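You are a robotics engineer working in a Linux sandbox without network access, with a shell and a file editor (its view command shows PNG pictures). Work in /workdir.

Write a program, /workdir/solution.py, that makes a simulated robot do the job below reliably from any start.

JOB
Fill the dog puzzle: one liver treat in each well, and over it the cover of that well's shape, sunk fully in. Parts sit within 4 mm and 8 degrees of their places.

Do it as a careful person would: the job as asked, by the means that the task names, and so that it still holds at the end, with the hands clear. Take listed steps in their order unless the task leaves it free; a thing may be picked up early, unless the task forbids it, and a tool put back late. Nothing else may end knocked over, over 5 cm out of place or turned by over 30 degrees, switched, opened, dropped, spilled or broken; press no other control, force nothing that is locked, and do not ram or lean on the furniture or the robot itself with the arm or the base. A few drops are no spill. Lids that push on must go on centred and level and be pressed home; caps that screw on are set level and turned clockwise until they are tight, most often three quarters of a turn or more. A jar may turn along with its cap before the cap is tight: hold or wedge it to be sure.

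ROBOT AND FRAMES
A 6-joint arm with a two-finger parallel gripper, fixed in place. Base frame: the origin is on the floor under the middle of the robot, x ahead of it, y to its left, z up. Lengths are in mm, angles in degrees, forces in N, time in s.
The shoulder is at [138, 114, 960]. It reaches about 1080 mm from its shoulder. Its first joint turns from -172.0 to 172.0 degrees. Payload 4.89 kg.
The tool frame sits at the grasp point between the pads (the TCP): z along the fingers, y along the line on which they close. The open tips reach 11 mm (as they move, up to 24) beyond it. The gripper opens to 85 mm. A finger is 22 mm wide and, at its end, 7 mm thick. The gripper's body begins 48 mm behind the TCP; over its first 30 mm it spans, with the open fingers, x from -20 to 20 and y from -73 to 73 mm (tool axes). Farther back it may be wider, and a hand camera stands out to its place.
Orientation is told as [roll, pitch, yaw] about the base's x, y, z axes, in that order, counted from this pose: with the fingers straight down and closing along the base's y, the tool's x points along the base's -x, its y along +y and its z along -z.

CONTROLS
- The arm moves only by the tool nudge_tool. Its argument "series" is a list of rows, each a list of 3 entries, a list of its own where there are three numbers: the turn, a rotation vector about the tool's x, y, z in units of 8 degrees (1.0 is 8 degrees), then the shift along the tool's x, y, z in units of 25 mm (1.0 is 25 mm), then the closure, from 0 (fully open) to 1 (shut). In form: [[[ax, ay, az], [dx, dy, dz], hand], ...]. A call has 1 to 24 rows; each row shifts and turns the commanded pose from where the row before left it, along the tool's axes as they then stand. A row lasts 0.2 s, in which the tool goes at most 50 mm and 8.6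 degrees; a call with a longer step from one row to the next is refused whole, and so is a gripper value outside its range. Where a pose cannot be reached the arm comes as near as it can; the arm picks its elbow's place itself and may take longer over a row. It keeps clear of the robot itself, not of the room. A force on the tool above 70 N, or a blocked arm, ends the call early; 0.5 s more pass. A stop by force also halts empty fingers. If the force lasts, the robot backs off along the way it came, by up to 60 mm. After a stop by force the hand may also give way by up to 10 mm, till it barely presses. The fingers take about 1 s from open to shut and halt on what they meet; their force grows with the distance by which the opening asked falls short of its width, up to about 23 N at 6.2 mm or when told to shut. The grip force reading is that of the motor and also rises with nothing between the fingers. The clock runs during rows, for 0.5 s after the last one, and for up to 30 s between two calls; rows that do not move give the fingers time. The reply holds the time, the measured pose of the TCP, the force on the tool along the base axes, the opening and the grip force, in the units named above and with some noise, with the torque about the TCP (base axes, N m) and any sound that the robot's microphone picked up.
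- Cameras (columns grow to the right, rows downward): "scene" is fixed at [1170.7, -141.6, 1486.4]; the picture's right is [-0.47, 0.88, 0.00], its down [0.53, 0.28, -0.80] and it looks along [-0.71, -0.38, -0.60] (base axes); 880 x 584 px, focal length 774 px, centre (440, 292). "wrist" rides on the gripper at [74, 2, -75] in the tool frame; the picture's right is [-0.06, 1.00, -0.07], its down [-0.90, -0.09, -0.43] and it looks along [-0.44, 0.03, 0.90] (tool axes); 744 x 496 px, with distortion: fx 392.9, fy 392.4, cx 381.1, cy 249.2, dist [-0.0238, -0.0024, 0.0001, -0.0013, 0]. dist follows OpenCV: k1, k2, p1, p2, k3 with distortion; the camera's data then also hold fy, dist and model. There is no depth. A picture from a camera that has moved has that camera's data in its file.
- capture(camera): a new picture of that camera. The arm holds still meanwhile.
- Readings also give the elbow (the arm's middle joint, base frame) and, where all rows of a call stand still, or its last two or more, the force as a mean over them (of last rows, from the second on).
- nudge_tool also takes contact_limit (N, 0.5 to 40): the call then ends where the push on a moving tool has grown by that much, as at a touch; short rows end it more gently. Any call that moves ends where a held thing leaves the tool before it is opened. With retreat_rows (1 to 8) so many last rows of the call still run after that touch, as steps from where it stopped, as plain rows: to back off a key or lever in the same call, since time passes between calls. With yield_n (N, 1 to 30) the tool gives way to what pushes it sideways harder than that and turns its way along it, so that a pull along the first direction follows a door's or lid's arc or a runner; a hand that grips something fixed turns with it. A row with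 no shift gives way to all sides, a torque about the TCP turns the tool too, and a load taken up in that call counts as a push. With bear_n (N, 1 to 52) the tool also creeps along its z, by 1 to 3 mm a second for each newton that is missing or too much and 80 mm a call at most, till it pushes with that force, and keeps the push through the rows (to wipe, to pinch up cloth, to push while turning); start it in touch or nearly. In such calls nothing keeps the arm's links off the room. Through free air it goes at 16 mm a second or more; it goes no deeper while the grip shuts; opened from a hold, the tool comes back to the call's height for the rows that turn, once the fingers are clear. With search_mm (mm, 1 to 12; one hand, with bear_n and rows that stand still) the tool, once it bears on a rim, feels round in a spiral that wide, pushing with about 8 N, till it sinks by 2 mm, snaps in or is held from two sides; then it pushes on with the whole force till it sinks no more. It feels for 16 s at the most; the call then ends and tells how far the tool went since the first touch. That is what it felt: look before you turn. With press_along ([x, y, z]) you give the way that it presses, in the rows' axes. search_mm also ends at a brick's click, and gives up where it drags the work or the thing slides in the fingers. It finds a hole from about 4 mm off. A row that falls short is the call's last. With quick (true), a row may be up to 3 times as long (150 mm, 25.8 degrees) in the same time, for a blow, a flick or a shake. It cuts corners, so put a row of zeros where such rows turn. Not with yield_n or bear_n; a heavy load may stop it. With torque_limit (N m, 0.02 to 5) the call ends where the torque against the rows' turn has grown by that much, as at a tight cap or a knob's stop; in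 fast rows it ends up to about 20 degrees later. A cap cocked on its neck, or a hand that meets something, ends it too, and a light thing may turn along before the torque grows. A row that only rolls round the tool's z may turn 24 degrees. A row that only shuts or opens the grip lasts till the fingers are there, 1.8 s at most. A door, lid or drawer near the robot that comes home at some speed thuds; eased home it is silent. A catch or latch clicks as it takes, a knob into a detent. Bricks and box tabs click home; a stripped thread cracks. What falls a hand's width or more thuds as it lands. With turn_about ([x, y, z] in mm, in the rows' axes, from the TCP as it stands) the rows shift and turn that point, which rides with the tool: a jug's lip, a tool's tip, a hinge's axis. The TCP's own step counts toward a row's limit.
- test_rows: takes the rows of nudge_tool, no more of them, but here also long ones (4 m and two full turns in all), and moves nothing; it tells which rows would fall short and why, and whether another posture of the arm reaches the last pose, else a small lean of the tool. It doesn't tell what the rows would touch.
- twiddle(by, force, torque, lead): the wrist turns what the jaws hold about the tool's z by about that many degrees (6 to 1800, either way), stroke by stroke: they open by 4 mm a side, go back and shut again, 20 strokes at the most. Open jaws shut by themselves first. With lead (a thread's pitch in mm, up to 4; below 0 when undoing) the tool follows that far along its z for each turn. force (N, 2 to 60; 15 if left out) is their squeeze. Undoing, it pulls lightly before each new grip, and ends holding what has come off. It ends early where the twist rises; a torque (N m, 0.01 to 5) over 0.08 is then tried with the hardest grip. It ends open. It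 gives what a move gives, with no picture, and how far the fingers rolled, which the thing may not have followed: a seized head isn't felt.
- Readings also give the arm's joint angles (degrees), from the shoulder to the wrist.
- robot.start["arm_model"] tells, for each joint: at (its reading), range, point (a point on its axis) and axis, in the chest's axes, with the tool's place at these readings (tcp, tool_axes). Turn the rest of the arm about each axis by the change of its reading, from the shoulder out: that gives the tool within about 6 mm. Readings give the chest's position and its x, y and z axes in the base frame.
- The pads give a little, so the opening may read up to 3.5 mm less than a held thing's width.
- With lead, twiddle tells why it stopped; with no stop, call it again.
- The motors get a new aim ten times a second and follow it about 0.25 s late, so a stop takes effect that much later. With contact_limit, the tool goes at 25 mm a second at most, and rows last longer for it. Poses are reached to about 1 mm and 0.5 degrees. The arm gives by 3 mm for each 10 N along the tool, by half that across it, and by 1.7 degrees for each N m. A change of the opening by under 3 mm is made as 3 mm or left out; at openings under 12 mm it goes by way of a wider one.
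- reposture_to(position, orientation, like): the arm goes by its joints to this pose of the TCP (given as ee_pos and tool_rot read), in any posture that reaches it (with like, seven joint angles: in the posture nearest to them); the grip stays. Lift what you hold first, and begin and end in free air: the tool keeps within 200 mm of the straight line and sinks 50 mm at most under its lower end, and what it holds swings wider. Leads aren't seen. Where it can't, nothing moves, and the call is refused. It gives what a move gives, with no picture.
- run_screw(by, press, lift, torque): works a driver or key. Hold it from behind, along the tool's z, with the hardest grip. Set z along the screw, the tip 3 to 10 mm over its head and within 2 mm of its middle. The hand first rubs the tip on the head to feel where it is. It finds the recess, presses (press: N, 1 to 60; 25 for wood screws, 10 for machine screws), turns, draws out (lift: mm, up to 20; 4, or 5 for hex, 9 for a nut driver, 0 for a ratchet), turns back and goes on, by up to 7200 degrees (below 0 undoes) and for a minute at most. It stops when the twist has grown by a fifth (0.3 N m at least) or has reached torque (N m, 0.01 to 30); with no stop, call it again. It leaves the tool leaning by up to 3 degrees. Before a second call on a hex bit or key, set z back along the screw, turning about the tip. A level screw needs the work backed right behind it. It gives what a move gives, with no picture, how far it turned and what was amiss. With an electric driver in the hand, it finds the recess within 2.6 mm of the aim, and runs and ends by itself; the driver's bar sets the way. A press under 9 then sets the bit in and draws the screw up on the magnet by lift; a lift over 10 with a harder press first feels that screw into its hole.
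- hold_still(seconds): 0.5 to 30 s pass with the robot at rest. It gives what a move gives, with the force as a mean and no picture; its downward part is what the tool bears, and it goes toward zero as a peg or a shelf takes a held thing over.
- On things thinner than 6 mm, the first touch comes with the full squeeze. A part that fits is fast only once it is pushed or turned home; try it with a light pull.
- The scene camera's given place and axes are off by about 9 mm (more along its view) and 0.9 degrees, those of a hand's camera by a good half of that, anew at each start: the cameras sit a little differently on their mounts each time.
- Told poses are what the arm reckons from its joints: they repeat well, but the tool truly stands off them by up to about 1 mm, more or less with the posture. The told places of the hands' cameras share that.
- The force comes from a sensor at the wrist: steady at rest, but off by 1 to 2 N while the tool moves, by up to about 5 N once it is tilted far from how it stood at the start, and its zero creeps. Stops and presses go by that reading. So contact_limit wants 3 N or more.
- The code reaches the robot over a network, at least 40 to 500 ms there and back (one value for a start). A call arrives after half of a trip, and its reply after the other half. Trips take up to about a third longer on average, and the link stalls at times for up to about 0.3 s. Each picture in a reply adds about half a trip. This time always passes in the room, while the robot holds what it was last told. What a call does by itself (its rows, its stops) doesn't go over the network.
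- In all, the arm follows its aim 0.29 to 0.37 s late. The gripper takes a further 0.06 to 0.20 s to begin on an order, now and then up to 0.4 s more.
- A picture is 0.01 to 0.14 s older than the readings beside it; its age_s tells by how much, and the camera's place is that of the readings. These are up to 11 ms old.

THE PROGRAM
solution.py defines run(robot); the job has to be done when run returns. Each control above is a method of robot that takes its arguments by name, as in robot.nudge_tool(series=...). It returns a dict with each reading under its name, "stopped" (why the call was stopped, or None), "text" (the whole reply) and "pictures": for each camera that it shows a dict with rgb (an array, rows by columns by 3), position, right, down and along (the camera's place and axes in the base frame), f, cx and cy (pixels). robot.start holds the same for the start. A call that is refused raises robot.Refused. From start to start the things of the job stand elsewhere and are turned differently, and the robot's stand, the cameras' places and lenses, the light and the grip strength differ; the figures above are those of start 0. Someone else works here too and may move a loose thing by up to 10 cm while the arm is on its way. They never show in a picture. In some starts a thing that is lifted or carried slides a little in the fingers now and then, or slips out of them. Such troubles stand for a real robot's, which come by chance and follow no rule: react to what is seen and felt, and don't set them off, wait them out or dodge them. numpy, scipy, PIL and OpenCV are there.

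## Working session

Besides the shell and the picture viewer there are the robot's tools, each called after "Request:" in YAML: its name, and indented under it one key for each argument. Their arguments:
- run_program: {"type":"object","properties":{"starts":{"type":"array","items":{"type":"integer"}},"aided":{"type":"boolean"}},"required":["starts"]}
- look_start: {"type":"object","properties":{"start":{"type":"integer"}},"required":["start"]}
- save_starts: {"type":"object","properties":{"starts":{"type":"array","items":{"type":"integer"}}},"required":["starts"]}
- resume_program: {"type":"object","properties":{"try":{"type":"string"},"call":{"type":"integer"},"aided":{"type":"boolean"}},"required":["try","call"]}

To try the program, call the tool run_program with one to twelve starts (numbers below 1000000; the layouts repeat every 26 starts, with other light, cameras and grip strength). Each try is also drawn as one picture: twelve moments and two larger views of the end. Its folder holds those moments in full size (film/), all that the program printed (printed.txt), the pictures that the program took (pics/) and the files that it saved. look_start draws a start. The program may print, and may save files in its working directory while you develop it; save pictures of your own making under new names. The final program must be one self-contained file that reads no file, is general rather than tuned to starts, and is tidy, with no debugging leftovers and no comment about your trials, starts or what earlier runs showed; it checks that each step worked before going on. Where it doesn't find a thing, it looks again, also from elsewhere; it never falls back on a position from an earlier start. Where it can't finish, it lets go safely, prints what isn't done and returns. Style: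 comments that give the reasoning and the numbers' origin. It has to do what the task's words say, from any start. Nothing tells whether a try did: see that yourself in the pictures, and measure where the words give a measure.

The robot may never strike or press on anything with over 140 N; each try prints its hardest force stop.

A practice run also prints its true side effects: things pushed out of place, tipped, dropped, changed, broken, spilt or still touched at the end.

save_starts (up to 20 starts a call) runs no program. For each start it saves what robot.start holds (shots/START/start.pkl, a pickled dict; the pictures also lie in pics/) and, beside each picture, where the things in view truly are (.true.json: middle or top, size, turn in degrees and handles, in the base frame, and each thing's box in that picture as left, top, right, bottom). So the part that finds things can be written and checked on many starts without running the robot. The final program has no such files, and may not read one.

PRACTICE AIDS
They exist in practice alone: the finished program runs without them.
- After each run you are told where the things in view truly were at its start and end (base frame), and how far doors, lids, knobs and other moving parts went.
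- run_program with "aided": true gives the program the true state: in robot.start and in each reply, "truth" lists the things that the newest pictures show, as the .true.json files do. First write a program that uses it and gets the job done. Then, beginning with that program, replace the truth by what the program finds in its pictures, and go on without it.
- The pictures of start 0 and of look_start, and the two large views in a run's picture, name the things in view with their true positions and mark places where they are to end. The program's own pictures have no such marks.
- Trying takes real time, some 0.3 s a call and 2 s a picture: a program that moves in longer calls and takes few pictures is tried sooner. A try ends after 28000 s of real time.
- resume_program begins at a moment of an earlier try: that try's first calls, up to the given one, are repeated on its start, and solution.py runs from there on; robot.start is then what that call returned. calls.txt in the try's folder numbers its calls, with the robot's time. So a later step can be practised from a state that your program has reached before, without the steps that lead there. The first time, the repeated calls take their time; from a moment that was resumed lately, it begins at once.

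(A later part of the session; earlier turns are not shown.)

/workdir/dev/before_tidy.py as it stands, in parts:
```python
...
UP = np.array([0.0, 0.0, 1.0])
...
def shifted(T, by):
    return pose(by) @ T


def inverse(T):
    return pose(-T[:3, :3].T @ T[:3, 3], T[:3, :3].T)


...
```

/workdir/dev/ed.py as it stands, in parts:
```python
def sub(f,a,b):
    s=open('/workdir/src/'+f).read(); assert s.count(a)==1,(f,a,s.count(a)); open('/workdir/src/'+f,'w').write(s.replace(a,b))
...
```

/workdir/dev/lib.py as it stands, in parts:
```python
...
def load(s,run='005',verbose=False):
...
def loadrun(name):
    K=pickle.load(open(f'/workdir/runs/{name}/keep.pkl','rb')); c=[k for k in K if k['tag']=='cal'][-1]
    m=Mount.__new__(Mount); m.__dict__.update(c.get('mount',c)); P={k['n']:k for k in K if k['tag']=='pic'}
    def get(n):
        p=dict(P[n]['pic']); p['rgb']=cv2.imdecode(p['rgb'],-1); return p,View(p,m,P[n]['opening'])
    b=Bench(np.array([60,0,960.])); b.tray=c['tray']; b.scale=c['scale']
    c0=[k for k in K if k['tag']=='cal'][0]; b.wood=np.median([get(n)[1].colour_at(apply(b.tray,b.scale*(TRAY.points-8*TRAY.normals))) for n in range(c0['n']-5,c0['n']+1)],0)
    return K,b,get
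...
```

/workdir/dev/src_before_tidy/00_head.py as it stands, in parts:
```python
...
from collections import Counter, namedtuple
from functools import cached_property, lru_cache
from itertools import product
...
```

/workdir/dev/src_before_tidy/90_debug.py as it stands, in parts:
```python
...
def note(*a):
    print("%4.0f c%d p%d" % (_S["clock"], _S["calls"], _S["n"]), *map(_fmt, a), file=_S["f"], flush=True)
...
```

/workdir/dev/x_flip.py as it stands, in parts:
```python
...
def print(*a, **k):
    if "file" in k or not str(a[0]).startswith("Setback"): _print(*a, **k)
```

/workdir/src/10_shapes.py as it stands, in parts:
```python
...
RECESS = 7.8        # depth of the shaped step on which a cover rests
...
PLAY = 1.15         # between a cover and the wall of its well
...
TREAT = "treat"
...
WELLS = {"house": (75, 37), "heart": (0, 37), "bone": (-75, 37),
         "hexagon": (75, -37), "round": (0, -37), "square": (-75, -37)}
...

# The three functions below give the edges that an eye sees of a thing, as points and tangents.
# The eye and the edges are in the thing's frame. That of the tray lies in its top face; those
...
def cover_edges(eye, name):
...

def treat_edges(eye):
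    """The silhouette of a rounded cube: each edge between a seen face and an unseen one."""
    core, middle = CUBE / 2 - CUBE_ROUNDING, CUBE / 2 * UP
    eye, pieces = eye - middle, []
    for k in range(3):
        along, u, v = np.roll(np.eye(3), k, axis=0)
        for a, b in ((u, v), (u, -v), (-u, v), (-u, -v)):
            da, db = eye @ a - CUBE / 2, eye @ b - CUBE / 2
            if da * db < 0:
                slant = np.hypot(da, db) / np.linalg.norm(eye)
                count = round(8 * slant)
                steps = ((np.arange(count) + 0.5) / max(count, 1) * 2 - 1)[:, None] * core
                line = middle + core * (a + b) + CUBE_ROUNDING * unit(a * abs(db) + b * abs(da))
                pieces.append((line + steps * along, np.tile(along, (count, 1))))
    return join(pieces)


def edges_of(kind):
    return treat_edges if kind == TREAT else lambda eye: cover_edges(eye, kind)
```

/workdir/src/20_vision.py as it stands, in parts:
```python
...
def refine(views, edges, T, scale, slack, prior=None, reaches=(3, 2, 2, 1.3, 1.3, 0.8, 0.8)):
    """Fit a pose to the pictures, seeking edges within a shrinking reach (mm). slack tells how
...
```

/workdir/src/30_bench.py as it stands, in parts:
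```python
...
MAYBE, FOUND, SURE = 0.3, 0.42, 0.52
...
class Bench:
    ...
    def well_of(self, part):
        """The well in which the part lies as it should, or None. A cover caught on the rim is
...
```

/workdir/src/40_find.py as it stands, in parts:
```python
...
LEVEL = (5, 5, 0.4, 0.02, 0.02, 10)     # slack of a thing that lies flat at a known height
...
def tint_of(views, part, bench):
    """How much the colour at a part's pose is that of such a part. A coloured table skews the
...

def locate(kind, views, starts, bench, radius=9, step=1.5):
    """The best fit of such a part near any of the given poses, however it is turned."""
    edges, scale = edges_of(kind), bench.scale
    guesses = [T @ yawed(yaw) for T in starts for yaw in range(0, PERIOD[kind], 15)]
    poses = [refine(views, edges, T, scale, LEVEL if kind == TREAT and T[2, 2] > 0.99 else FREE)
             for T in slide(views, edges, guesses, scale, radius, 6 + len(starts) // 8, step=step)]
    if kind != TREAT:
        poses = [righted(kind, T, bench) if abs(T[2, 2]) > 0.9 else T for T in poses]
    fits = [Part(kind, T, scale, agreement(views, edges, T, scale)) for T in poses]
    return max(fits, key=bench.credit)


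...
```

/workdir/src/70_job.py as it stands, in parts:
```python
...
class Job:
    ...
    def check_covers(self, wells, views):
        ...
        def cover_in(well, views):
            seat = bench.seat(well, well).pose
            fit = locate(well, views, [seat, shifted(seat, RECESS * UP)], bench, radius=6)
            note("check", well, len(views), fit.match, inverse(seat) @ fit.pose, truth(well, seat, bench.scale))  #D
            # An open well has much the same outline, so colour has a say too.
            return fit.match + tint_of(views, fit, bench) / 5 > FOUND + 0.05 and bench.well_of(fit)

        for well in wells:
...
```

```bash
cd /workdir && for r in runs/029_* runs/030_*; do echo $r $(grep -hE " check house 2 " $r/log.txt | awk '{print $7,$8,$9,$10,$12" ;"}'); done; echo; grep -hE " check " runs/02[789]_*/log.txt runs/030_*/log.txt | awk '{c[$5" "$6]++} END{for(k in c) print k,c[k]}' | sort; grep -l "not sunk" runs/02*/log.txt runs/03*/log.txt
```

```text
runs/029_start108 0.46 <1.3 -0.5 6.5 t1.0> ; 0.51 <-0.1 -0.2 0.3 t0.4> ;
runs/029_start109 0.51 <0.3 0.0 5.2 t1.9> ; 0.55 <-0.0 -0.5 0.2 t0.6> ;
runs/029_start110 0.47 <-0.5 -0.4 0.5 t0.3> ;
runs/029_start113 0.50 <0.2 0.5 0.3 t0.5> ; 0.57 <0.2 0.5 4.0 t1.7> ; 0.49 <0.1 0.6 0.1 t0.2> ;
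runs/029_start28 0.50 <-0.1 -0.1 0.3 t0.2> ;
runs/029_start57 0.48 <0.4 0.1 -0.1 t6.0> ; 0.45 <0.5 0.5 0.2 t0.6> ;
runs/030_start109 0.51 <0.3 -0.1 4.8 t1.9> ; 0.57 <0.7 0.9 0.2 t0.6> ;
runs/030_start111 0.48 <-0.6 0.3 0.6 t0.3> ;
runs/030_start115 0.48 <0.5 0.9 4.7 t1.8> ; 0.59 <-0.4 0.6 -0.3 t1.3> ;
runs/030_start28 0.46 <0.9 0.4 4.5 t0.6> ; 0.58 <0.1 0.1 0.4 t1.2> ;

bone 1 19
bone 2 19
heart 1 20
heart 2 25
hexagon 1 21
hexagon 2 26
house 1 20
house 2 36
round 1 20
round 2 27
square 1 20
square 2 30
runs/025_start63/log.txt
runs/027_start105/log.txt
```

```bash
cd /workdir/dev; cat > t_open2.py <<'E'
exec(open('/workdir/dev/lib.py').read())
from multiprocessing import Pool
def upper(eye,name):
    p,t=cover_edges(eye,name); k=p[:,2]>0; return p[k],t[k]
def clamp(eye,name):
    p,t=cover_edges(eye,name); k=p[:,2:]==0; return p+k*(RECESS*UP+PLAY*np.cross(t,UP)),t
def one(r):
    global edges_of
    K,b,get=loadrun(r); c=[k for k in K if k['tag']=='cal'][0]['n']; b.board=[k for k in K if k['tag']=='survey'][0].get('board'); cal=b.tray
    L=[l.split() for l in open(f'/workdir/runs/{r}/log.txt')]; last=[l for l in L if l[3:6]==['check','bone','2']]
    out=[]
    for ns,cov,ws in [((c-4,c-1),0,WELLS)]+([((int(last[-1][2][1:])-1,int(last[-1][2][1:])),1,WELLS)] if len(last)==1 else [])+[((int(l[2][1:]),),2,[l[4]]) for l in L if l[3]=='check' and l[5]=='1' and r>'018']:
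        V=[get(i)[1] for i in ns]; b.covered=set(WELLS); b.tray=refine(V,b.tray_edges,cal,b.scale,LEVEL)
        for w in ws:
          for m,fn in enumerate((cover_edges,upper,clamp)):
            edges_of=lambda kind:(lambda eye:fn(eye,kind))
            seat=b.seat(w,w).pose; f=locate(w,V,[seat,shifted(seat,RECESS*UP)],b,radius=6); t=tint_of(V,f,b)
            out.append((r,cov,w,m,f.match,t,bool(b.well_of(f)),(inverse(seat)@f.pose)[2,3]))
    return out
R=[r[0] for r in pickle.load(open('hue.pkl','rb'))]
with Pool(2) as p: O=sum(p.map(one,R),[])
pickle.dump(O,open('open.pkl','wb'))
for cov in (0,1,2):
    for w in WELLS:
      s=''
      for m in range(3):
        A=np.array([o[4:] for o in O if o[1:4]==(cov,w,m)],float)
        s+=' | %s t%.2f seat %d pass %d'%(np.percentile(A[:,0],[0,50,100]),A[:,1].min() if cov else A[:,1].max(),A[:,2].sum(),((A[:,0]+A[:,1]/5>FOUND+.05)&(A[:,2]>0)).sum())
      print(cov,w[:4],len(A),s)
E
time python3 t_open2.py
```

```text
0 hous 43  | [0.34 0.4  0.47] t0.00 seat 3 pass 0 | [0.35 0.46 0.52] t0.00 seat 9 pass 1 | [0.36 0.44 0.5 ] t0.00 seat 32 pass 3
0 hear 43  | [0.34 0.43 0.49] t0.04 seat 4 pass 0 | [0.36 0.42 0.47] t0.04 seat 7 pass 1 | [0.38 0.45 0.48] t0.04 seat 41 pass 9
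0 bone 43  | [0.27 0.32 0.38] t0.00 seat 30 pass 0 | [0.37 0.42 0.45] t0.00 seat 16 pass 0 | [0.37 0.43 0.46] t0.00 seat 37 pass 0
0 hexa 43  | [0.28 0.37 0.45] t0.00 seat 9 pass 0 | [0.37 0.43 0.5 ] t0.00 seat 6 pass 0 | [0.36 0.44 0.49] t0.00 seat 37 pass 1
0 roun 43  | [0.36 0.44 0.51] t0.22 seat 7 pass 1 | [0.35 0.4  0.46] t0.22 seat 15 pass 2 | [0.39 0.45 0.48] t0.23 seat 43 pass 31
0 squa 43  | [0.34 0.41 0.5 ] t0.00 seat 13 pass 1 | [0.37 0.48 0.56] t0.00 seat 12 pass 3 | [0.4  0.46 0.52] t0.00 seat 42 pass 14
1 hous 40  | [0.43 0.49 0.66] t0.00 seat 17 pass 17 | [0.4  0.54 0.7 ] t0.00 seat 35 pass 35 | [0.36 0.58 0.72] t0.00 seat 39 pass 38
1 hear 40  | [0.36 0.5  0.59] t0.01 seat 38 pass 38 | [0.41 0.53 0.64] t0.01 seat 39 pass 38 | [0.4  0.58 0.66] t0.01 seat 39 pass 38
1 bone 40  | [0.53 0.62 0.68] t0.37 seat 39 pass 39 | [0.61 0.72 0.77] t0.37 seat 39 pass 39 | [0.58 0.69 0.74] t0.37 seat 39 pass 39
1 hexa 40  | [0.41 0.58 0.65] t0.00 seat 36 pass 36 | [0.42 0.63 0.73] t0.00 seat 37 pass 37 | [0.48 0.64 0.72] t0.00 seat 39 pass 39
1 roun 40  | [0.49 0.57 0.67] t0.92 seat 39 pass 39 | [0.51 0.62 0.73] t0.92 seat 39 pass 39 | [0.52 0.63 0.73] t0.92 seat 39 pass 39
1 squa 40  | [0.42 0.61 0.71] t0.00 seat 35 pass 35 | [0.45 0.67 0.79] t0.00 seat 38 pass 38 | [0.42 0.69 0.79] t0.00 seat 39 pass 38
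2 hous 35  | [0.43 0.6  0.76] t0.93 seat 25 pass 25 | [0.61 0.74 0.8 ] t0.93 seat 26 pass 26 | [0.55 0.71 0.82] t0.93 seat 31 pass 31
2 hear 35  | [0.53 0.61 0.75] t0.77 seat 27 pass 27 | [0.59 0.69 0.78] t0.77 seat 28 pass 28 | [0.53 0.68 0.79] t0.76 seat 32 pass 32
2 bone 35  | [0.55 0.65 0.76] t0.35 seat 35 pass 35 | [0.64 0.74 0.82] t0.35 seat 35 pass 35 | [0.63 0.73 0.82] t0.35 seat 35 pass 35
2 hexa 36  | [0.51 0.62 0.77] t0.81 seat 29 pass 29 | [0.6  0.72 0.82] t0.81 seat 26 pass 26 | [0.59 0.69 0.81] t0.81 seat 32 pass 32
2 roun 36  | [0.54 0.63 0.8 ] t0.84 seat 21 pass 21 | [0.66 0.72 0.8 ] t0.84 seat 20 pass 20 | [0.55 0.72 0.8 ] t0.84 seat 28 pass 28
2 squa 35  | [0.49 0.67 0.84] t0.90 seat 19 pass 19 | [0.64 0.76 0.85] t0.90 seat 17 pass 17 | [0.6  0.74 0.84] t0.91 seat 23 pass 23
real	1m25.544s
user	2m36.999s
sys	0m1.343s
```

```bash
cd /workdir && python3 - <<'E'
exec(open('dev/ed.py').read())
sub('10_shapes.py','# The three functions below give','# The functions below give')
sub('10_shapes.py','''def treat_edges(eye):
''','''def sunk_edges(eye, name):
    """A cover in its well shows the well's rim in place of its own foot."""
    points, tangents = cover_edges(eye, name)
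    return points + (points[:, 2:] == 0) * (RECESS * UP + PLAY * np.cross(tangents, UP)), tangents


def treat_edges(eye):
''')
sub('10_shapes.py','''    return treat_edges if kind == TREAT else lambda eye: cover_edges(eye, kind)
''','''    return treat_edges if kind == TREAT else partial(cover_edges, name=kind)
''')
sub('00_head.py','cached_property, lru_cache','cached_property, lru_cache, partial')
sub('40_find.py','''def locate(kind, views, starts, bench, radius=9, step=1.5):
    """The best fit of such a part near any of the given poses, however it is turned."""
    edges, scale = edges_of(kind), bench.scale
''','''def locate(kind, views, starts, bench, radius=9, step=1.5, edges=None):
    """The best fit of such a part near any of the given poses, however it is turned."""
    edges, scale = edges or edges_of(kind), bench.scale
''')
sub('70_job.py','''            fit = locate(well, views, [seat, shifted(seat, RECESS * UP)], bench, radius=6)
''','''            fit = locate(well, views, [seat, shifted(seat, RECESS * UP)], bench, radius=6,
                         edges=partial(sunk_edges, name=well))
''')
sub('70_job.py','''            # An open well has much the same outline, so colour has a say too.
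            return fit.match + tint_of(views, fit, bench) / 5 > FOUND + 0.05 and bench.well_of(fit)
''','''            # An open well has much the same outline, so colour has a say too: the sum is under
            # 0.6 for bare wood, and over 0.75 even for the pale cover.
            return fit.match + tint_of(views, fit, bench) / 2 > 0.67 and bench.well_of(fit)
''')
sub('70_job.py','note("check", well, len(views), fit.match, ','note("check", well, len(views), fit.match, tint_of(views, fit, bench), ')
E
sed -n '/^# The functions below/,/^def tray_edges/p' src/10_shapes.py; ./build.sh dev; dev/s.sh 030_start28 030_start109 030_start115; grep -h -A1 " high " runs/030_*/log.txt | awk '$4=="high"{printf "%s>",$5} $4=="at"{printf "%s ",$7}'
```

```text
# The functions below give the edges that an eye sees of a thing, as points and tangents.
# The eye and the edges are in the thing's frame. That of the tray lies in its top face; those
# of a cover and a treat lie in the middle of their undersides.
def tray_edges(eye, covered=()):
1903 solution.py
== 030_start28
c247 p83 END 551.44 58.38
drops 10.2:dy1,t0 12.0:dy12,t0 9.3:dy12,t0 8.3:dy4,t0 11.7:dy8,t0 7.7:dy-1,t0
sinks 0.1 -0.3 0.3 -1.4 0.4 -0.2
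== 030_start109
c164 p52 ! the well can't be reached with this grip 14.80
c266 p85 pressed {} <-0.7 -0.4 5.4 y-90.0 t0.2> [-0.5 3.1 5.90]
c288 p94 END 732.39 65.85
drops 8.2:dy-16,t0 16.1:dy0,t0 9.4:dy0,t0 10.7:dy7,t0 12.0:dy-10,t0 10.9:dy2,t0
sinks 1.3 -1.6 0.1 -0.1 -0.0 5.9 -0.8
== 030_start115
c193 p64 pressed {} <0.3 0.4 -0.6 y179.9 t0.1> [-0.6 2.6 5.10]
c209 p69 pressed {} <-0.4 0.2 5.5 y-179.7 t0.4> [-0.7 2.6 6.60]
c216 p71 pressed {} <-0.2 0.5 -0.3 y180.0 t0.2> [-0.6 1.2 5.60]
c225 p75 ! the round is not where it seemed to be 23.20
c252 p85 pressed {} <-0.4 -0.2 3.5 y-135.0 t0.2> [1.2 2.6 4.50]
c289 p99 END 711.57 75.08
drops 8.9:dy1,t0 12.0:dy0,t0 9.1:dy3,t0 11.5:dy-3,t0 12.3:dy-7,t0 15.9:dy-18,t0
sinks 0.3 -0.6 5.8 5.7 6.0 5.1 -0.6 -0.6
0.78>-0.32] 0.46>0.56] 0.55>-0.35] 0.74>-0.56] 0.54>0.64] 0.56>-0.64] 0.62>-0.18] 0.69>-0.31] 0.97>-0.13] 
```

View /workdir/start0/pics/000_scene.png

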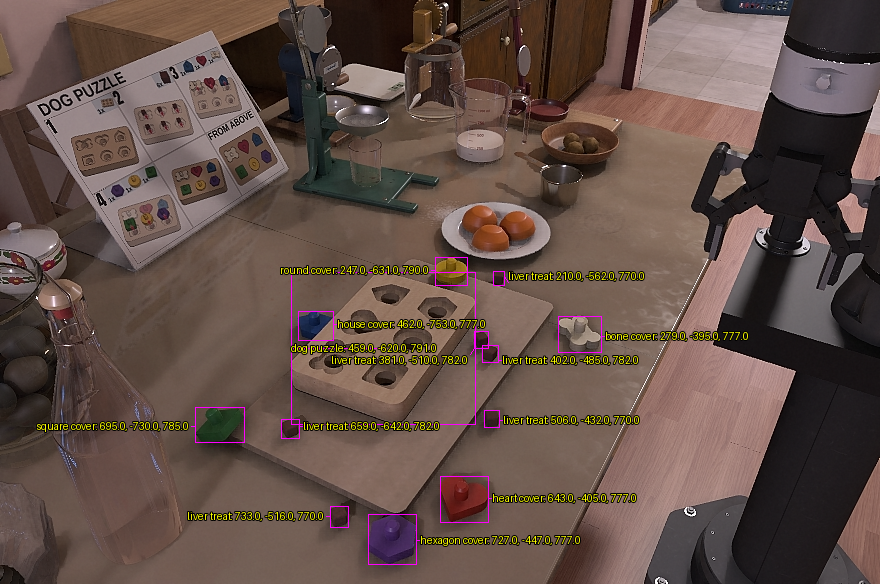

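```bash
cd /workdir && python3 - <<'E'
import json
d=json.load(open('shots/1/pics/000_scene.true.json'))
print({k:(v if k!='things' else len(v)) for k,v in d.items()})
for t in d['things'][:2]+d['things'][7:8]: print(t)
E
grep -n -B12 -A22 "c209 p69 pressed" runs/030_start115/log.txt | cut -c1-170
```

```text
{'time_s': 0.0, 'things': 13}
{'name': 'dog puzzle', 'centre': [665.0, -590.0, 789.0], 'size': [240.0, 160.0, 33.0], 'yaw': -171.0, 'tilt': 0, 'foot_top_z': [773.0, 806.0], 'box': [311, 291, 483, 410]}
{'name': 'liver treat', 'centre': [836.0, -470.0, 781.0], 'size': [16.0, 16.0, 16.0], 'yaw': 139.0, 'tilt': 0, 'foot_top_z': [773.0, 789.0], 'box': [419, 430, 437, 451]}
{'name': 'bone cover', 'centre': [401.0, -418.0, 776.0], 'size': [61.0, 44.0, 30.0], 'yaw': -44.0, 'tilt': 0, 'foot_top_z': [761.0, 791.0], 'box': [566, 290, 611, 318]}
155- 376 c198 p66 part hexagon 0.70 0.70 0.94 <662.4 -586.0 775.9 y5.5 t1.2> TRUE [0.90 1.00 -1.90] dy1 t0
156- 379 c200 p67 part hexagon 0.75 0.80 0.94 <662.5 -586.0 775.3 y5.8 t0.2> TRUE [0.50 1.00 -1.30] dy0 t0
157- 379 c200 p67 grip -0.00 14.92 <662.4 -585.9 813.0 y-114.2 t0.2> [-53.40 57.78 51.88 109.86 89.92 -119.19] 0.00
158- 384 c201 p67 at [0.21 0.11 -0.58] [0.36 -0.25 -0.19]
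159- 385 c202 p67 shut -0.02 31.50 [-0.30 0.70 0.00]
160- 387 c203 p67 deliver hexagon 0.13 <390.0 -556.9 835.5 y-137.2 t0.2>
161- 390 c205 p68 held 0.75 [-0.66 -0.18 0.30] [-0.06 0.43 -0.06] TRUE [0.30 0.50 -0.30] dy0 t1 0.75 14.90
162- 390 c205 p68 track 0.89 <-0.0 0.3 -0.6 y-0.1 t0.0> [0.06 0.00]
163- 390 c205 p68 pit hexagon 2.02 TRUE [0.30 0.40 0.30] dy-3 t0
164- 392 c207 p69 held 0.72 [-0.03 -0.02 0.07] [-0.04 0.03 -0.18] TRUE [0.20 0.10 -0.40] dy0 t1 0.78 14.90
165- 392 c207 p69 track 0.89 <0.0 -0.0 0.1 y-0.0 t0.0> [0.12 0.02]
166- 396 c208 p69 sink <-0.4 0.0 5.7 y-179.7 t0.1> [0.30 1.40 -0.50]
167: 398 c209 p69 pressed {} <-0.4 0.2 5.5 y-179.7 t0.4> [-0.70 2.60 6.60]
168- 398 c209 p69 deliver hexagon 0.09 <389.2 -557.5 835.3 y-137.6 t0.3>
169- 402 c212 p70 held 0.75 [0.22 -0.00 -0.02] [0.10 2.52 0.01] TRUE [0.60 0.50 0.00] dy-0 t3 2.66 14.90
170- 402 c212 p70 track 0.90 <-0.0 -0.1 0.0 y0.0 t0.0> [0.00 0.00]
171- 402 c212 p70 pit hexagon 1.86 TRUE [0.30 0.30 0.30] dy-3 t0
172- 404 c214 p71 held 0.72 [-0.00 -0.04 0.06] [0.09 0.33 -0.20] TRUE [0.50 0.70 -0.80] dy-1 t3 2.99 14.90
173- 404 c214 p71 track 0.90 <0.1 -0.0 0.1 y-0.0 t0.0> [0.16 0.02]
174- 407 c215 p71 sink <-0.3 0.3 6.0 y180.0 t0.2> [-0.10 0.00 0.10]
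175- 410 c216 p71 pressed {} <-0.2 0.5 -0.3 y180.0 t0.2> [-0.60 1.20 5.60]
176- 411 c217 p71 open 8.28 0.00
177- 413 c219 p72 check hexagon 1 0.65 <1.4 2.7 2.9 y59.4 t0.6> TRUE [0.30 0.20 -0.20] dy-1 t0
178- 419 c223 p74 track 0.90 <-0.3 0.3 -0.1 y-0.1 t0.0> [0.89 0.07]
179- 419 c223 p74 check hexagon 2 0.51 <1.0 0.9 -0.0 y-0.7 t0.1> TRUE [0.00 0.50 -0.20] dy-1 t0
180- 423 c225 p75 part round 0.04 0.04 0.00 <253.1 -563.1 777.2 y-1.5 t4.3> TRUE [13.80 -68.50 -3.20] dy0 t0
181- 423 c225 p75 SETBACK the round is not where it seemed to be 23.20
182- 443 c238 p81 track 0.86 <0.9 0.4 0.4 y0.1 t0.0> [0.18 0.02]
183- 443 c238 p81 survey False [<457.8 -596.0 774.9 y178.1 t0.2> [262.00 128.00]] [squ 0.75 [1.10 1.10 -1.10] dy0 t0] [rou 0.71 [1.70 1.10 -2.70] dy0 t0] [tre 0.42 [2.10 
184- 454 c241 p82 part round 0.85 0.85 0.95 <265.0 -633.0 775.5 y2.3 t0.5> TRUE [1.10 1.00 -1.50] dy0 t0
185- 456 c243 p83 part round 0.77 0.71 0.96 <265.0 -632.9 775.3 y7.6 t0.5> TRUE [1.20 0.90 -1.30] dy0 t0
186- 456 c243 p83 grip -0.00 14.92 <264.6 -632.8 812.9 y177.5 t0.5> [-83.86 35.73 94.00 130.05 89.56 -81.41] 0.00
187- 461 c244 p83 at [-0.64 -0.54 -0.03] [-0.06 -0.22 0.05]
188- 462 c245 p83 shut -0.02 31.90 [0.00 0.10 0.60]
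189- 464 c246 p83 deliver round 0.10 <455.1 -578.7 836.1 y-162.4 t0.2>
```

Request:
run_program:
  starts: [111,1014,1015,1016,1017,1018,1019,1020]
  aided: true

```text
start 111: the program ran to its end; ended at 658 s after 302 calls; force stops 0; side effects: none; picture: runs/031_start111/film.png
truly, at the start (base frame, mm): dog puzzle middle [565.0, -552.0, 788.0], turned -174.0 degrees; liver treat middle [805.0, -513.0, 780.0], turned 95.0 degrees; liver treat middle [434.0, -461.0, 780.0], turned 22.0 degrees; liver treat middle [553.0, -419.0, 780.0], turned -97.0 degrees; liver treat middle [494.0, -396.0, 767.0], turned 176.0 degrees; liver treat middle [386.0, -606.0, 780.0], turned -95.0 degrees; liver treat middle [334.0, -574.0, 780.0], turned 160.0 degrees; bone cover middle [368.0, -405.0, 782.0], turned 150.0 degrees; heart cover middle [796.0, -434.0, 786.0], turned 20.0 degrees; house cover middle [478.0, -713.0, 774.0], turned -118.0 degrees; square cover middle [782.0, -655.0, 786.0], turned -74.0 degrees; round cover middle [396.0, -537.0, 786.0], turned -158.0 degrees; hexagon cover middle [766.0, -346.0, 774.0], turned 85.0 degrees; orange half middle [185.0, -616.0, 786.0], turned -61.0 degrees; orange half middle [129.0, -582.0, 786.0], turned -61.0 degrees; orange half middle [186.0, -550.0, 786.0], turned -61.0 degrees
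truly, at the end (base frame, mm): dog puzzle middle [565.0, -552.0, 788.0], turned -174.0 degrees; bone cover middle [641.0, -580.0, 811.0], turned -174.0 degrees; heart cover middle [568.0, -587.0, 811.0], turned -174.0 degrees; house cover middle [498.0, -599.0, 811.0], turned -174.0 degrees; square cover middle [634.0, -509.0, 811.0], turned -84.0 degrees; round cover middle [561.0, -516.0, 811.0], turned -145.0 degrees; hexagon cover middle [489.0, -524.0, 811.0], turned 66.0 degrees; orange half middle [185.0, -616.0, 786.0], turned -61.0 degrees; orange half middle [129.0, -582.0, 786.0], turned -61.0 degrees; orange half middle [186.0, -550.0, 786.0], turned -61.0 degrees; fruit plate middle [167.0, -583.0, 770.0], turned -61.0 degrees; cup of rice middle [6.0, -666.0, 785.0], turned -60.0 degrees; juice glass middle [208.0, -881.0, 814.0], turned -166.0 degrees; citrus press middle [208.0, -882.0, 866.0], turned -166.0 degrees; citrus press lever middle [237.0, -999.0, 1094.0], turned to 100.0 degrees (shut -6.0, open 100.0); walnut middle [-159.0, -636.0, 782.0], turned 44.0 degrees
truly, parts that move: wire bail turns from 0 (shut) to 115 (open) degrees: 0 at the start, 0 to 0 on the way, 0 at the end; citrus press lever turns from -6 (shut) to 100 (open) degrees: 100 at the start, 100 to 100 on the way, 100 at the end
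Setback: stopped in row 8: the held thing left the tool.
Setback: stopped in row 10: the held thing left the tool.
Done: each well holds a treat and is closed by its cover.

start 1014: the program ran to its end; ended at 546 s after 290 calls; force stops 0; side effects: none; picture: runs/031_start1014/film.png
truly, at the start (base frame, mm): dog puzzle middle [459.0, -620.0, 791.0], turned -176.0 degrees; liver treat middle [733.0, -516.0, 770.0], turned 49.0 degrees; liver treat middle [402.0, -485.0, 782.0], turned -93.0 degrees; liver treat middle [659.0, -642.0, 782.0], turned -118.0 degrees; liver treat middle [506.0, -432.0, 770.0], turned -144.0 degrees; liver treat middle [210.0, -562.0, 770.0], turned -70.0 degrees; liver treat middle [381.0, -510.0, 782.0], turned -36.0 degrees; bone cover middle [279.0, -395.0, 777.0], turned 47.0 degrees; heart cover middle [643.0, -405.0, 777.0], turned 94.0 degrees; house cover middle [462.0, -753.0, 777.0], turned -176.0 degrees; square cover middle [695.0, -730.0, 785.0], turned 96.0 degrees; round cover middle [247.0, -631.0, 790.0], turned -27.0 degrees; hexagon cover middle [727.0, -447.0, 777.0], turned 24.0 degrees; orange half middle [59.0, -599.0, 787.0], turned -108.0 degrees; orange half middle [121.0, -619.0, 787.0], turned -108.0 degrees; orange half middle [73.0, -663.0, 787.0], turned -108.0 degrees
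truly, at the end (base frame, mm): dog puzzle middle [459.0, -620.0, 791.0], turned -176.0 degrees; bone cover middle [542.0, -655.0, 816.0], turned 4.0 degrees; heart cover middle [461.0, -657.0, 816.0], turned -176.0 degrees; house cover middle [382.0, -669.0, 816.0], turned -177.0 degrees; square cover middle [536.0, -576.0, 816.0], turned 94.0 degrees; round cover middle [457.0, -580.0, 816.0], turned -3.0 degrees; hexagon cover middle [376.0, -586.0, 816.0], turned 4.0 degrees; orange half middle [59.0, -599.0, 787.0], turned -108.0 degrees; orange half middle [121.0, -619.0, 787.0], turned -108.0 degrees; orange half middle [73.0, -663.0, 787.0], turned -108.0 degrees; fruit plate middle [85.0, -627.0, 771.0], turned -108.0 degrees; cup of rice middle [-124.0, -622.0, 787.0], turned -112.0 degrees; cream jug middle [-211.0, -790.0, 834.0], turned 110.0 degrees; juice glass middle [40.0, -932.0, 813.0], turned -171.0 degrees; walnut middle [-277.0, -616.0, 785.0], turned 90.0 degrees; nut bowl middle [-302.0, -616.0, 783.0], turned -120.0 degrees
truly, parts that move: wire bail turns from 0 (shut) to 115 (open) degrees: 0 at the start, 0 to 0 on the way, 0 at the end
Setback: the fingers missed the treat.
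Setback: the well can't be reached with this grip.
Done: each well holds a treat and is closed by its cover.

start 1015: the program ran to its end; ended at 515 s after 256 calls; force stops 0; side effects: none; picture: runs/031_start1015/film.png
truly, at the start (base frame, mm): dog puzzle middle [665.0, -589.0, 789.0], turned -171.0 degrees; liver treat middle [836.0, -469.0, 781.0], turned 139.0 degrees; liver treat middle [578.0, -430.0, 769.0], turned -175.0 degrees; liver treat middle [647.0, -480.0, 781.0], turned -179.0 degrees; liver treat middle [403.0, -643.0, 781.0], turned 124.0 degrees; liver treat middle [554.0, -456.0, 781.0], turned 16.0 degrees; liver treat middle [697.0, -422.0, 769.0], turned -9.0 degrees; bone cover middle [401.0, -418.0, 776.0], turned -44.0 degrees; heart cover middle [922.0, -429.0, 776.0], turned 110.0 degrees; house cover middle [462.0, -738.0, 782.0], turned -179.0 degrees; square cover middle [432.0, -556.0, 788.0], turned 116.0 degrees; round cover middle [878.0, -682.0, 788.0], turned -88.0 degrees; hexagon cover middle [763.0, -393.0, 776.0], turned -56.0 degrees
truly, at the end (base frame, mm): dog puzzle middle [665.0, -590.0, 789.0], turned -171.0 degrees; bone cover middle [744.0, -615.0, 813.0], turned 8.0 degrees; heart cover middle [670.0, -624.0, 813.0], turned -172.0 degrees; house cover middle [597.0, -641.0, 813.0], turned -172.0 degrees; square cover middle [733.0, -542.0, 813.0], turned 99.0 degrees; round cover middle [659.0, -553.0, 813.0], turned -81.0 degrees; hexagon cover middle [584.0, -564.0, 813.0], turned -48.0 degrees
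truly, parts that move: wire bail turns from 0 (shut) to 115 (open) degrees: 0 at the start, 0 to 0 on the way, 0 at the end
Done: each well holds a treat and is closed by its cover.

start 1016: the program ran to its end; ended at 618 s after 339 calls; force stops 0; side effects: none; picture: runs/031_start1016/film.png
truly, at the start (base frame, mm): dog puzzle middle [564.0, -559.0, 782.0], turned -179.0 degrees; liver treat middle [632.0, -402.0, 774.0], turned 27.0 degrees; liver treat middle [775.0, -528.0, 774.0], turned -24.0 degrees; liver treat middle [445.0, -437.0, 774.0], turned -48.0 degrees; liver treat middle [502.0, -421.0, 774.0], turned 4.0 degrees; liver treat middle [551.0, -454.0, 774.0], turned 44.0 degrees; liver treat middle [586.0, -403.0, 774.0], turned -23.0 degrees; bone cover middle [269.0, -475.0, 774.0], turned 43.0 degrees; heart cover middle [817.0, -455.0, 768.0], turned -47.0 degrees; house cover middle [398.0, -691.0, 780.0], turned -151.0 degrees; square cover middle [841.0, -590.0, 768.0], turned -102.0 degrees; round cover middle [300.0, -612.0, 774.0], turned -39.0 degrees; hexagon cover middle [703.0, -316.0, 768.0], turned -26.0 degrees; orange half middle [123.0, -594.0, 781.0], turned -27.0 degrees; orange half middle [159.0, -652.0, 781.0], turned -27.0 degrees; fruit plate middle [124.0, -633.0, 765.0], turned -27.0 degrees
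truly, at the end (base frame, mm): dog puzzle middle [564.0, -558.0, 782.0], turned -179.0 degrees; bone cover middle [635.0, -592.0, 804.0], turned 1.0 degrees; heart cover middle [565.0, -591.0, 804.0], turned -179.0 degrees; house cover middle [494.0, -597.0, 804.0], turned -179.0 degrees; square cover middle [633.0, -522.0, 804.0], turned -88.0 degrees; round cover middle [563.0, -523.0, 804.0], turned -17.0 degrees; hexagon cover middle [493.0, -525.0, 804.0], turned -59.0 degrees; orange half middle [123.0, -594.0, 781.0], turned -27.0 degrees; orange half middle [159.0, -652.0, 781.0], turned -27.0 degrees; fruit plate middle [124.0, -633.0, 765.0], turned -27.0 degrees; treat board middle [556.0, -533.0, 760.0], turned -170.0 degrees; orange half middle [91.0, -654.0, 781.0], turned -28.0 degrees
truly, parts that move: wire bail turns from 0 (shut) to 115 (open) degrees: 0 at the start, 0 to 0 on the way, 0 at the end
Setback: the fingers missed the treat.
Setback: stopped in row 2: the held thing left the tool.
Setback: stopped in row 2: the held thing left the tool.
Done: each well holds a treat and is closed by its cover.

start 1017: the program ran to its end; ended at 467 s after 249 calls; force stops 0; side effects: none; picture: runs/031_start1017/film.png
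truly, at the start (base frame, mm): dog puzzle middle [594.0, -575.0, 788.0], turned -160.0 degrees; liver treat middle [796.0, -467.0, 779.0], turned 153.0 degrees; liver treat middle [525.0, -416.0, 767.0], turned 71.0 degrees; liver treat middle [484.0, -485.0, 779.0], turned -164.0 degrees; liver treat middle [560.0, -462.0, 779.0], turned -111.0 degrees; liver treat middle [613.0, -397.0, 767.0], turned 129.0 degrees; liver treat middle [418.0, -434.0, 767.0], turned -6.0 degrees; bone cover middle [288.0, -494.0, 782.0], turned -99.0 degrees; heart cover middle [715.0, -331.0, 774.0], turned -88.0 degrees; house cover middle [381.0, -669.0, 786.0], turned -112.0 degrees; square cover middle [384.0, -561.0, 786.0], turned -55.0 degrees; round cover middle [824.0, -604.0, 786.0], turned 122.0 degrees; hexagon cover middle [758.0, -425.0, 786.0], turned -79.0 degrees
truly, at the end (base frame, mm): dog puzzle middle [594.0, -575.0, 788.0], turned -160.0 degrees; bone cover middle [678.0, -585.0, 812.0], turned 19.0 degrees; heart cover middle [607.0, -608.0, 812.0], turned -160.0 degrees; house cover middle [538.0, -638.0, 812.0], turned -160.0 degrees; square cover middle [653.0, -515.0, 812.0], turned -70.0 degrees; round cover middle [581.0, -539.0, 812.0], turned 114.0 degrees; hexagon cover middle [511.0, -565.0, 812.0], turned -100.0 degrees
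truly, parts that move: wire bail turns from 0 (shut) to 115 (open) degrees: 0 at the start, 0 to 0 on the way, 0 at the end
Done: each well holds a treat and is closed by its cover.

start 1018: the program ran to its end; ended at 650 s after 340 calls; force stops 0; side effects: none; picture: runs/031_start1018/film.png
truly, at the start (base frame, mm): dog puzzle middle [401.0, -790.0, 790.0], turned 176.0 degrees; liver treat middle [628.0, -794.0, 781.0], turned -54.0 degrees; liver treat middle [480.0, -626.0, 781.0], turned -10.0 degrees; liver treat middle [461.0, -674.0, 781.0], turned 89.0 degrees; liver treat middle [324.0, -609.0, 781.0], turned -65.0 degrees; liver treat middle [269.0, -573.0, 769.0], turned 169.0 degrees; liver treat middle [415.0, -623.0, 781.0], turned -15.0 degrees; bone cover middle [206.0, -585.0, 788.0], turned 18.0 degrees; heart cover middle [211.0, -702.0, 788.0], turned 35.0 degrees; house cover middle [166.0, -795.0, 788.0], turned 165.0 degrees; square cover middle [624.0, -733.0, 788.0], turned -86.0 degrees; round cover middle [620.0, -866.0, 788.0], turned -149.0 degrees; hexagon cover middle [608.0, -586.0, 776.0], turned 26.0 degrees; orange half middle [-10.0, -689.0, 788.0], turned -141.0 degrees; orange half middle [33.0, -743.0, 788.0], turned -141.0 degrees; fruit plate middle [-4.0, -729.0, 771.0], turned -141.0 degrees
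truly, at the end (base frame, mm): dog puzzle middle [401.0, -790.0, 790.0], turned 176.0 degrees; bone cover middle [478.0, -836.0, 815.0], turned -4.0 degrees; heart cover middle [399.0, -827.0, 815.0], turned 177.0 degrees; house cover middle [318.0, -828.0, 815.0], turned 176.0 degrees; square cover middle [484.0, -757.0, 815.0], turned -94.0 degrees; round cover middle [404.0, -752.0, 815.0], turned -149.0 degrees; hexagon cover middle [325.0, -746.0, 815.0], turned -4.0 degrees; orange half middle [-10.0, -689.0, 788.0], turned -141.0 degrees; orange half middle [33.0, -743.0, 788.0], turned -141.0 degrees; fruit plate middle [-4.0, -729.0, 771.0], turned -141.0 degrees; orange half middle [-35.0, -754.0, 788.0], turned -141.0 degrees
truly, parts that move: wire bail turns from 0 (shut) to 115 (open) degrees: 0 at the start, 0 to 0 on the way, 0 at the end
Setback: stopped in row 3: the held thing left the tool.
Setback: stopped in row 6: the held thing left the tool.
Setback: stopped in row 3: the held thing left the tool.
Done: each well holds a treat and is closed by its cover.

start 1019: the program ran to its end; ended at 526 s after 288 calls; force stops 0; side effects: none; picture: runs/031_start1019/film.png
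truly, at the start (base frame, mm): dog puzzle middle [328.0, -823.0, 786.0], turned 167.0 degrees; liver treat middle [462.0, -691.0, 766.0], turned 101.0 degrees; liver treat middle [346.0, -671.0, 766.0], turned 7.0 degrees; liver treat middle [387.0, -722.0, 778.0], turned -111.0 degrees; liver treat middle [235.0, -686.0, 778.0], turned 134.0 degrees; liver treat middle [206.0, -741.0, 778.0], turned -138.0 degrees; liver treat middle [256.0, -635.0, 766.0], turned -59.0 degrees; bone cover middle [137.0, -661.0, 785.0], turned -21.0 degrees; heart cover middle [88.0, -750.0, 785.0], turned -102.0 degrees; house cover middle [76.0, -898.0, 780.0], turned -53.0 degrees; square cover middle [527.0, -940.0, 785.0], turned -28.0 degrees; round cover middle [566.0, -786.0, 785.0], turned 71.0 degrees; hexagon cover middle [594.0, -697.0, 772.0], turned 91.0 degrees
truly, at the end (base frame, mm): dog puzzle middle [328.0, -823.0, 786.0], turned 167.0 degrees; bone cover middle [389.0, -873.0, 808.0], turned -13.0 degrees; heart cover middle [321.0, -855.0, 808.0], turned 165.0 degrees; house cover middle [251.0, -843.0, 808.0], turned 167.0 degrees; square cover middle [404.0, -805.0, 808.0], turned -13.0 degrees; round cover middle [335.0, -788.0, 808.0], turned 61.0 degrees; hexagon cover middle [268.0, -772.0, 808.0], turned 47.0 degrees
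truly, parts that move: wire bail turns from 0 (shut) to 115 (open) degrees: 0 at the start, 0 to 0 on the way, 0 at the end
Setback: the well can't be reached with this grip.
Done: each well holds a treat and is closed by its cover.

start 1020: the program ran to its end; ended at 612 s after 286 calls; force stops 0; side effects: none; picture: runs/031_start1020/film.png
truly, at the start (base frame, mm): dog puzzle middle [537.0, -650.0, 785.0], turned -162.0 degrees; liver treat middle [651.0, -484.0, 775.0], turned 61.0 degrees; liver treat middle [347.0, -662.0, 775.0], turned 177.0 degrees; liver treat middle [527.0, -469.0, 763.0], turned -122.0 degrees; liver treat middle [543.0, -533.0, 775.0], turned -149.0 degrees; liver treat middle [392.0, -493.0, 763.0], turned -179.0 degrees; liver treat middle [542.0, -492.0, 775.0], turned 126.0 degrees; bone cover middle [300.0, -490.0, 776.0], turned 175.0 degrees; heart cover middle [787.0, -574.0, 783.0], turned 146.0 degrees; house cover middle [323.0, -715.0, 783.0], turned 34.0 degrees; square cover middle [815.0, -657.0, 779.0], turned 133.0 degrees; round cover middle [280.0, -655.0, 777.0], turned 161.0 degrees; hexagon cover middle [738.0, -444.0, 779.0], turned 81.0 degrees
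truly, at the end (base frame, mm): dog puzzle middle [537.0, -650.0, 785.0], turned -162.0 degrees; bone cover middle [625.0, -664.0, 810.0], turned -163.0 degrees; heart cover middle [548.0, -686.0, 810.0], turned -163.0 degrees; house cover middle [473.0, -716.0, 810.0], turned -163.0 degrees; square cover middle [601.0, -587.0, 810.0], turned 108.0 degrees; round cover middle [524.0, -611.0, 810.0], turned -170.0 degrees; hexagon cover middle [448.0, -636.0, 810.0], turned 17.0 degrees
truly, parts that move: wire bail turns from 0 (shut) to 115 (open) degrees: 0 at the start, 0 to 0 on the way, 0 at the end
Setback: stopped in row 1: the held thing left the tool.
Setback: the well can't be reached with this grip.
Done: each well holds a treat and is closed by its cover.
```

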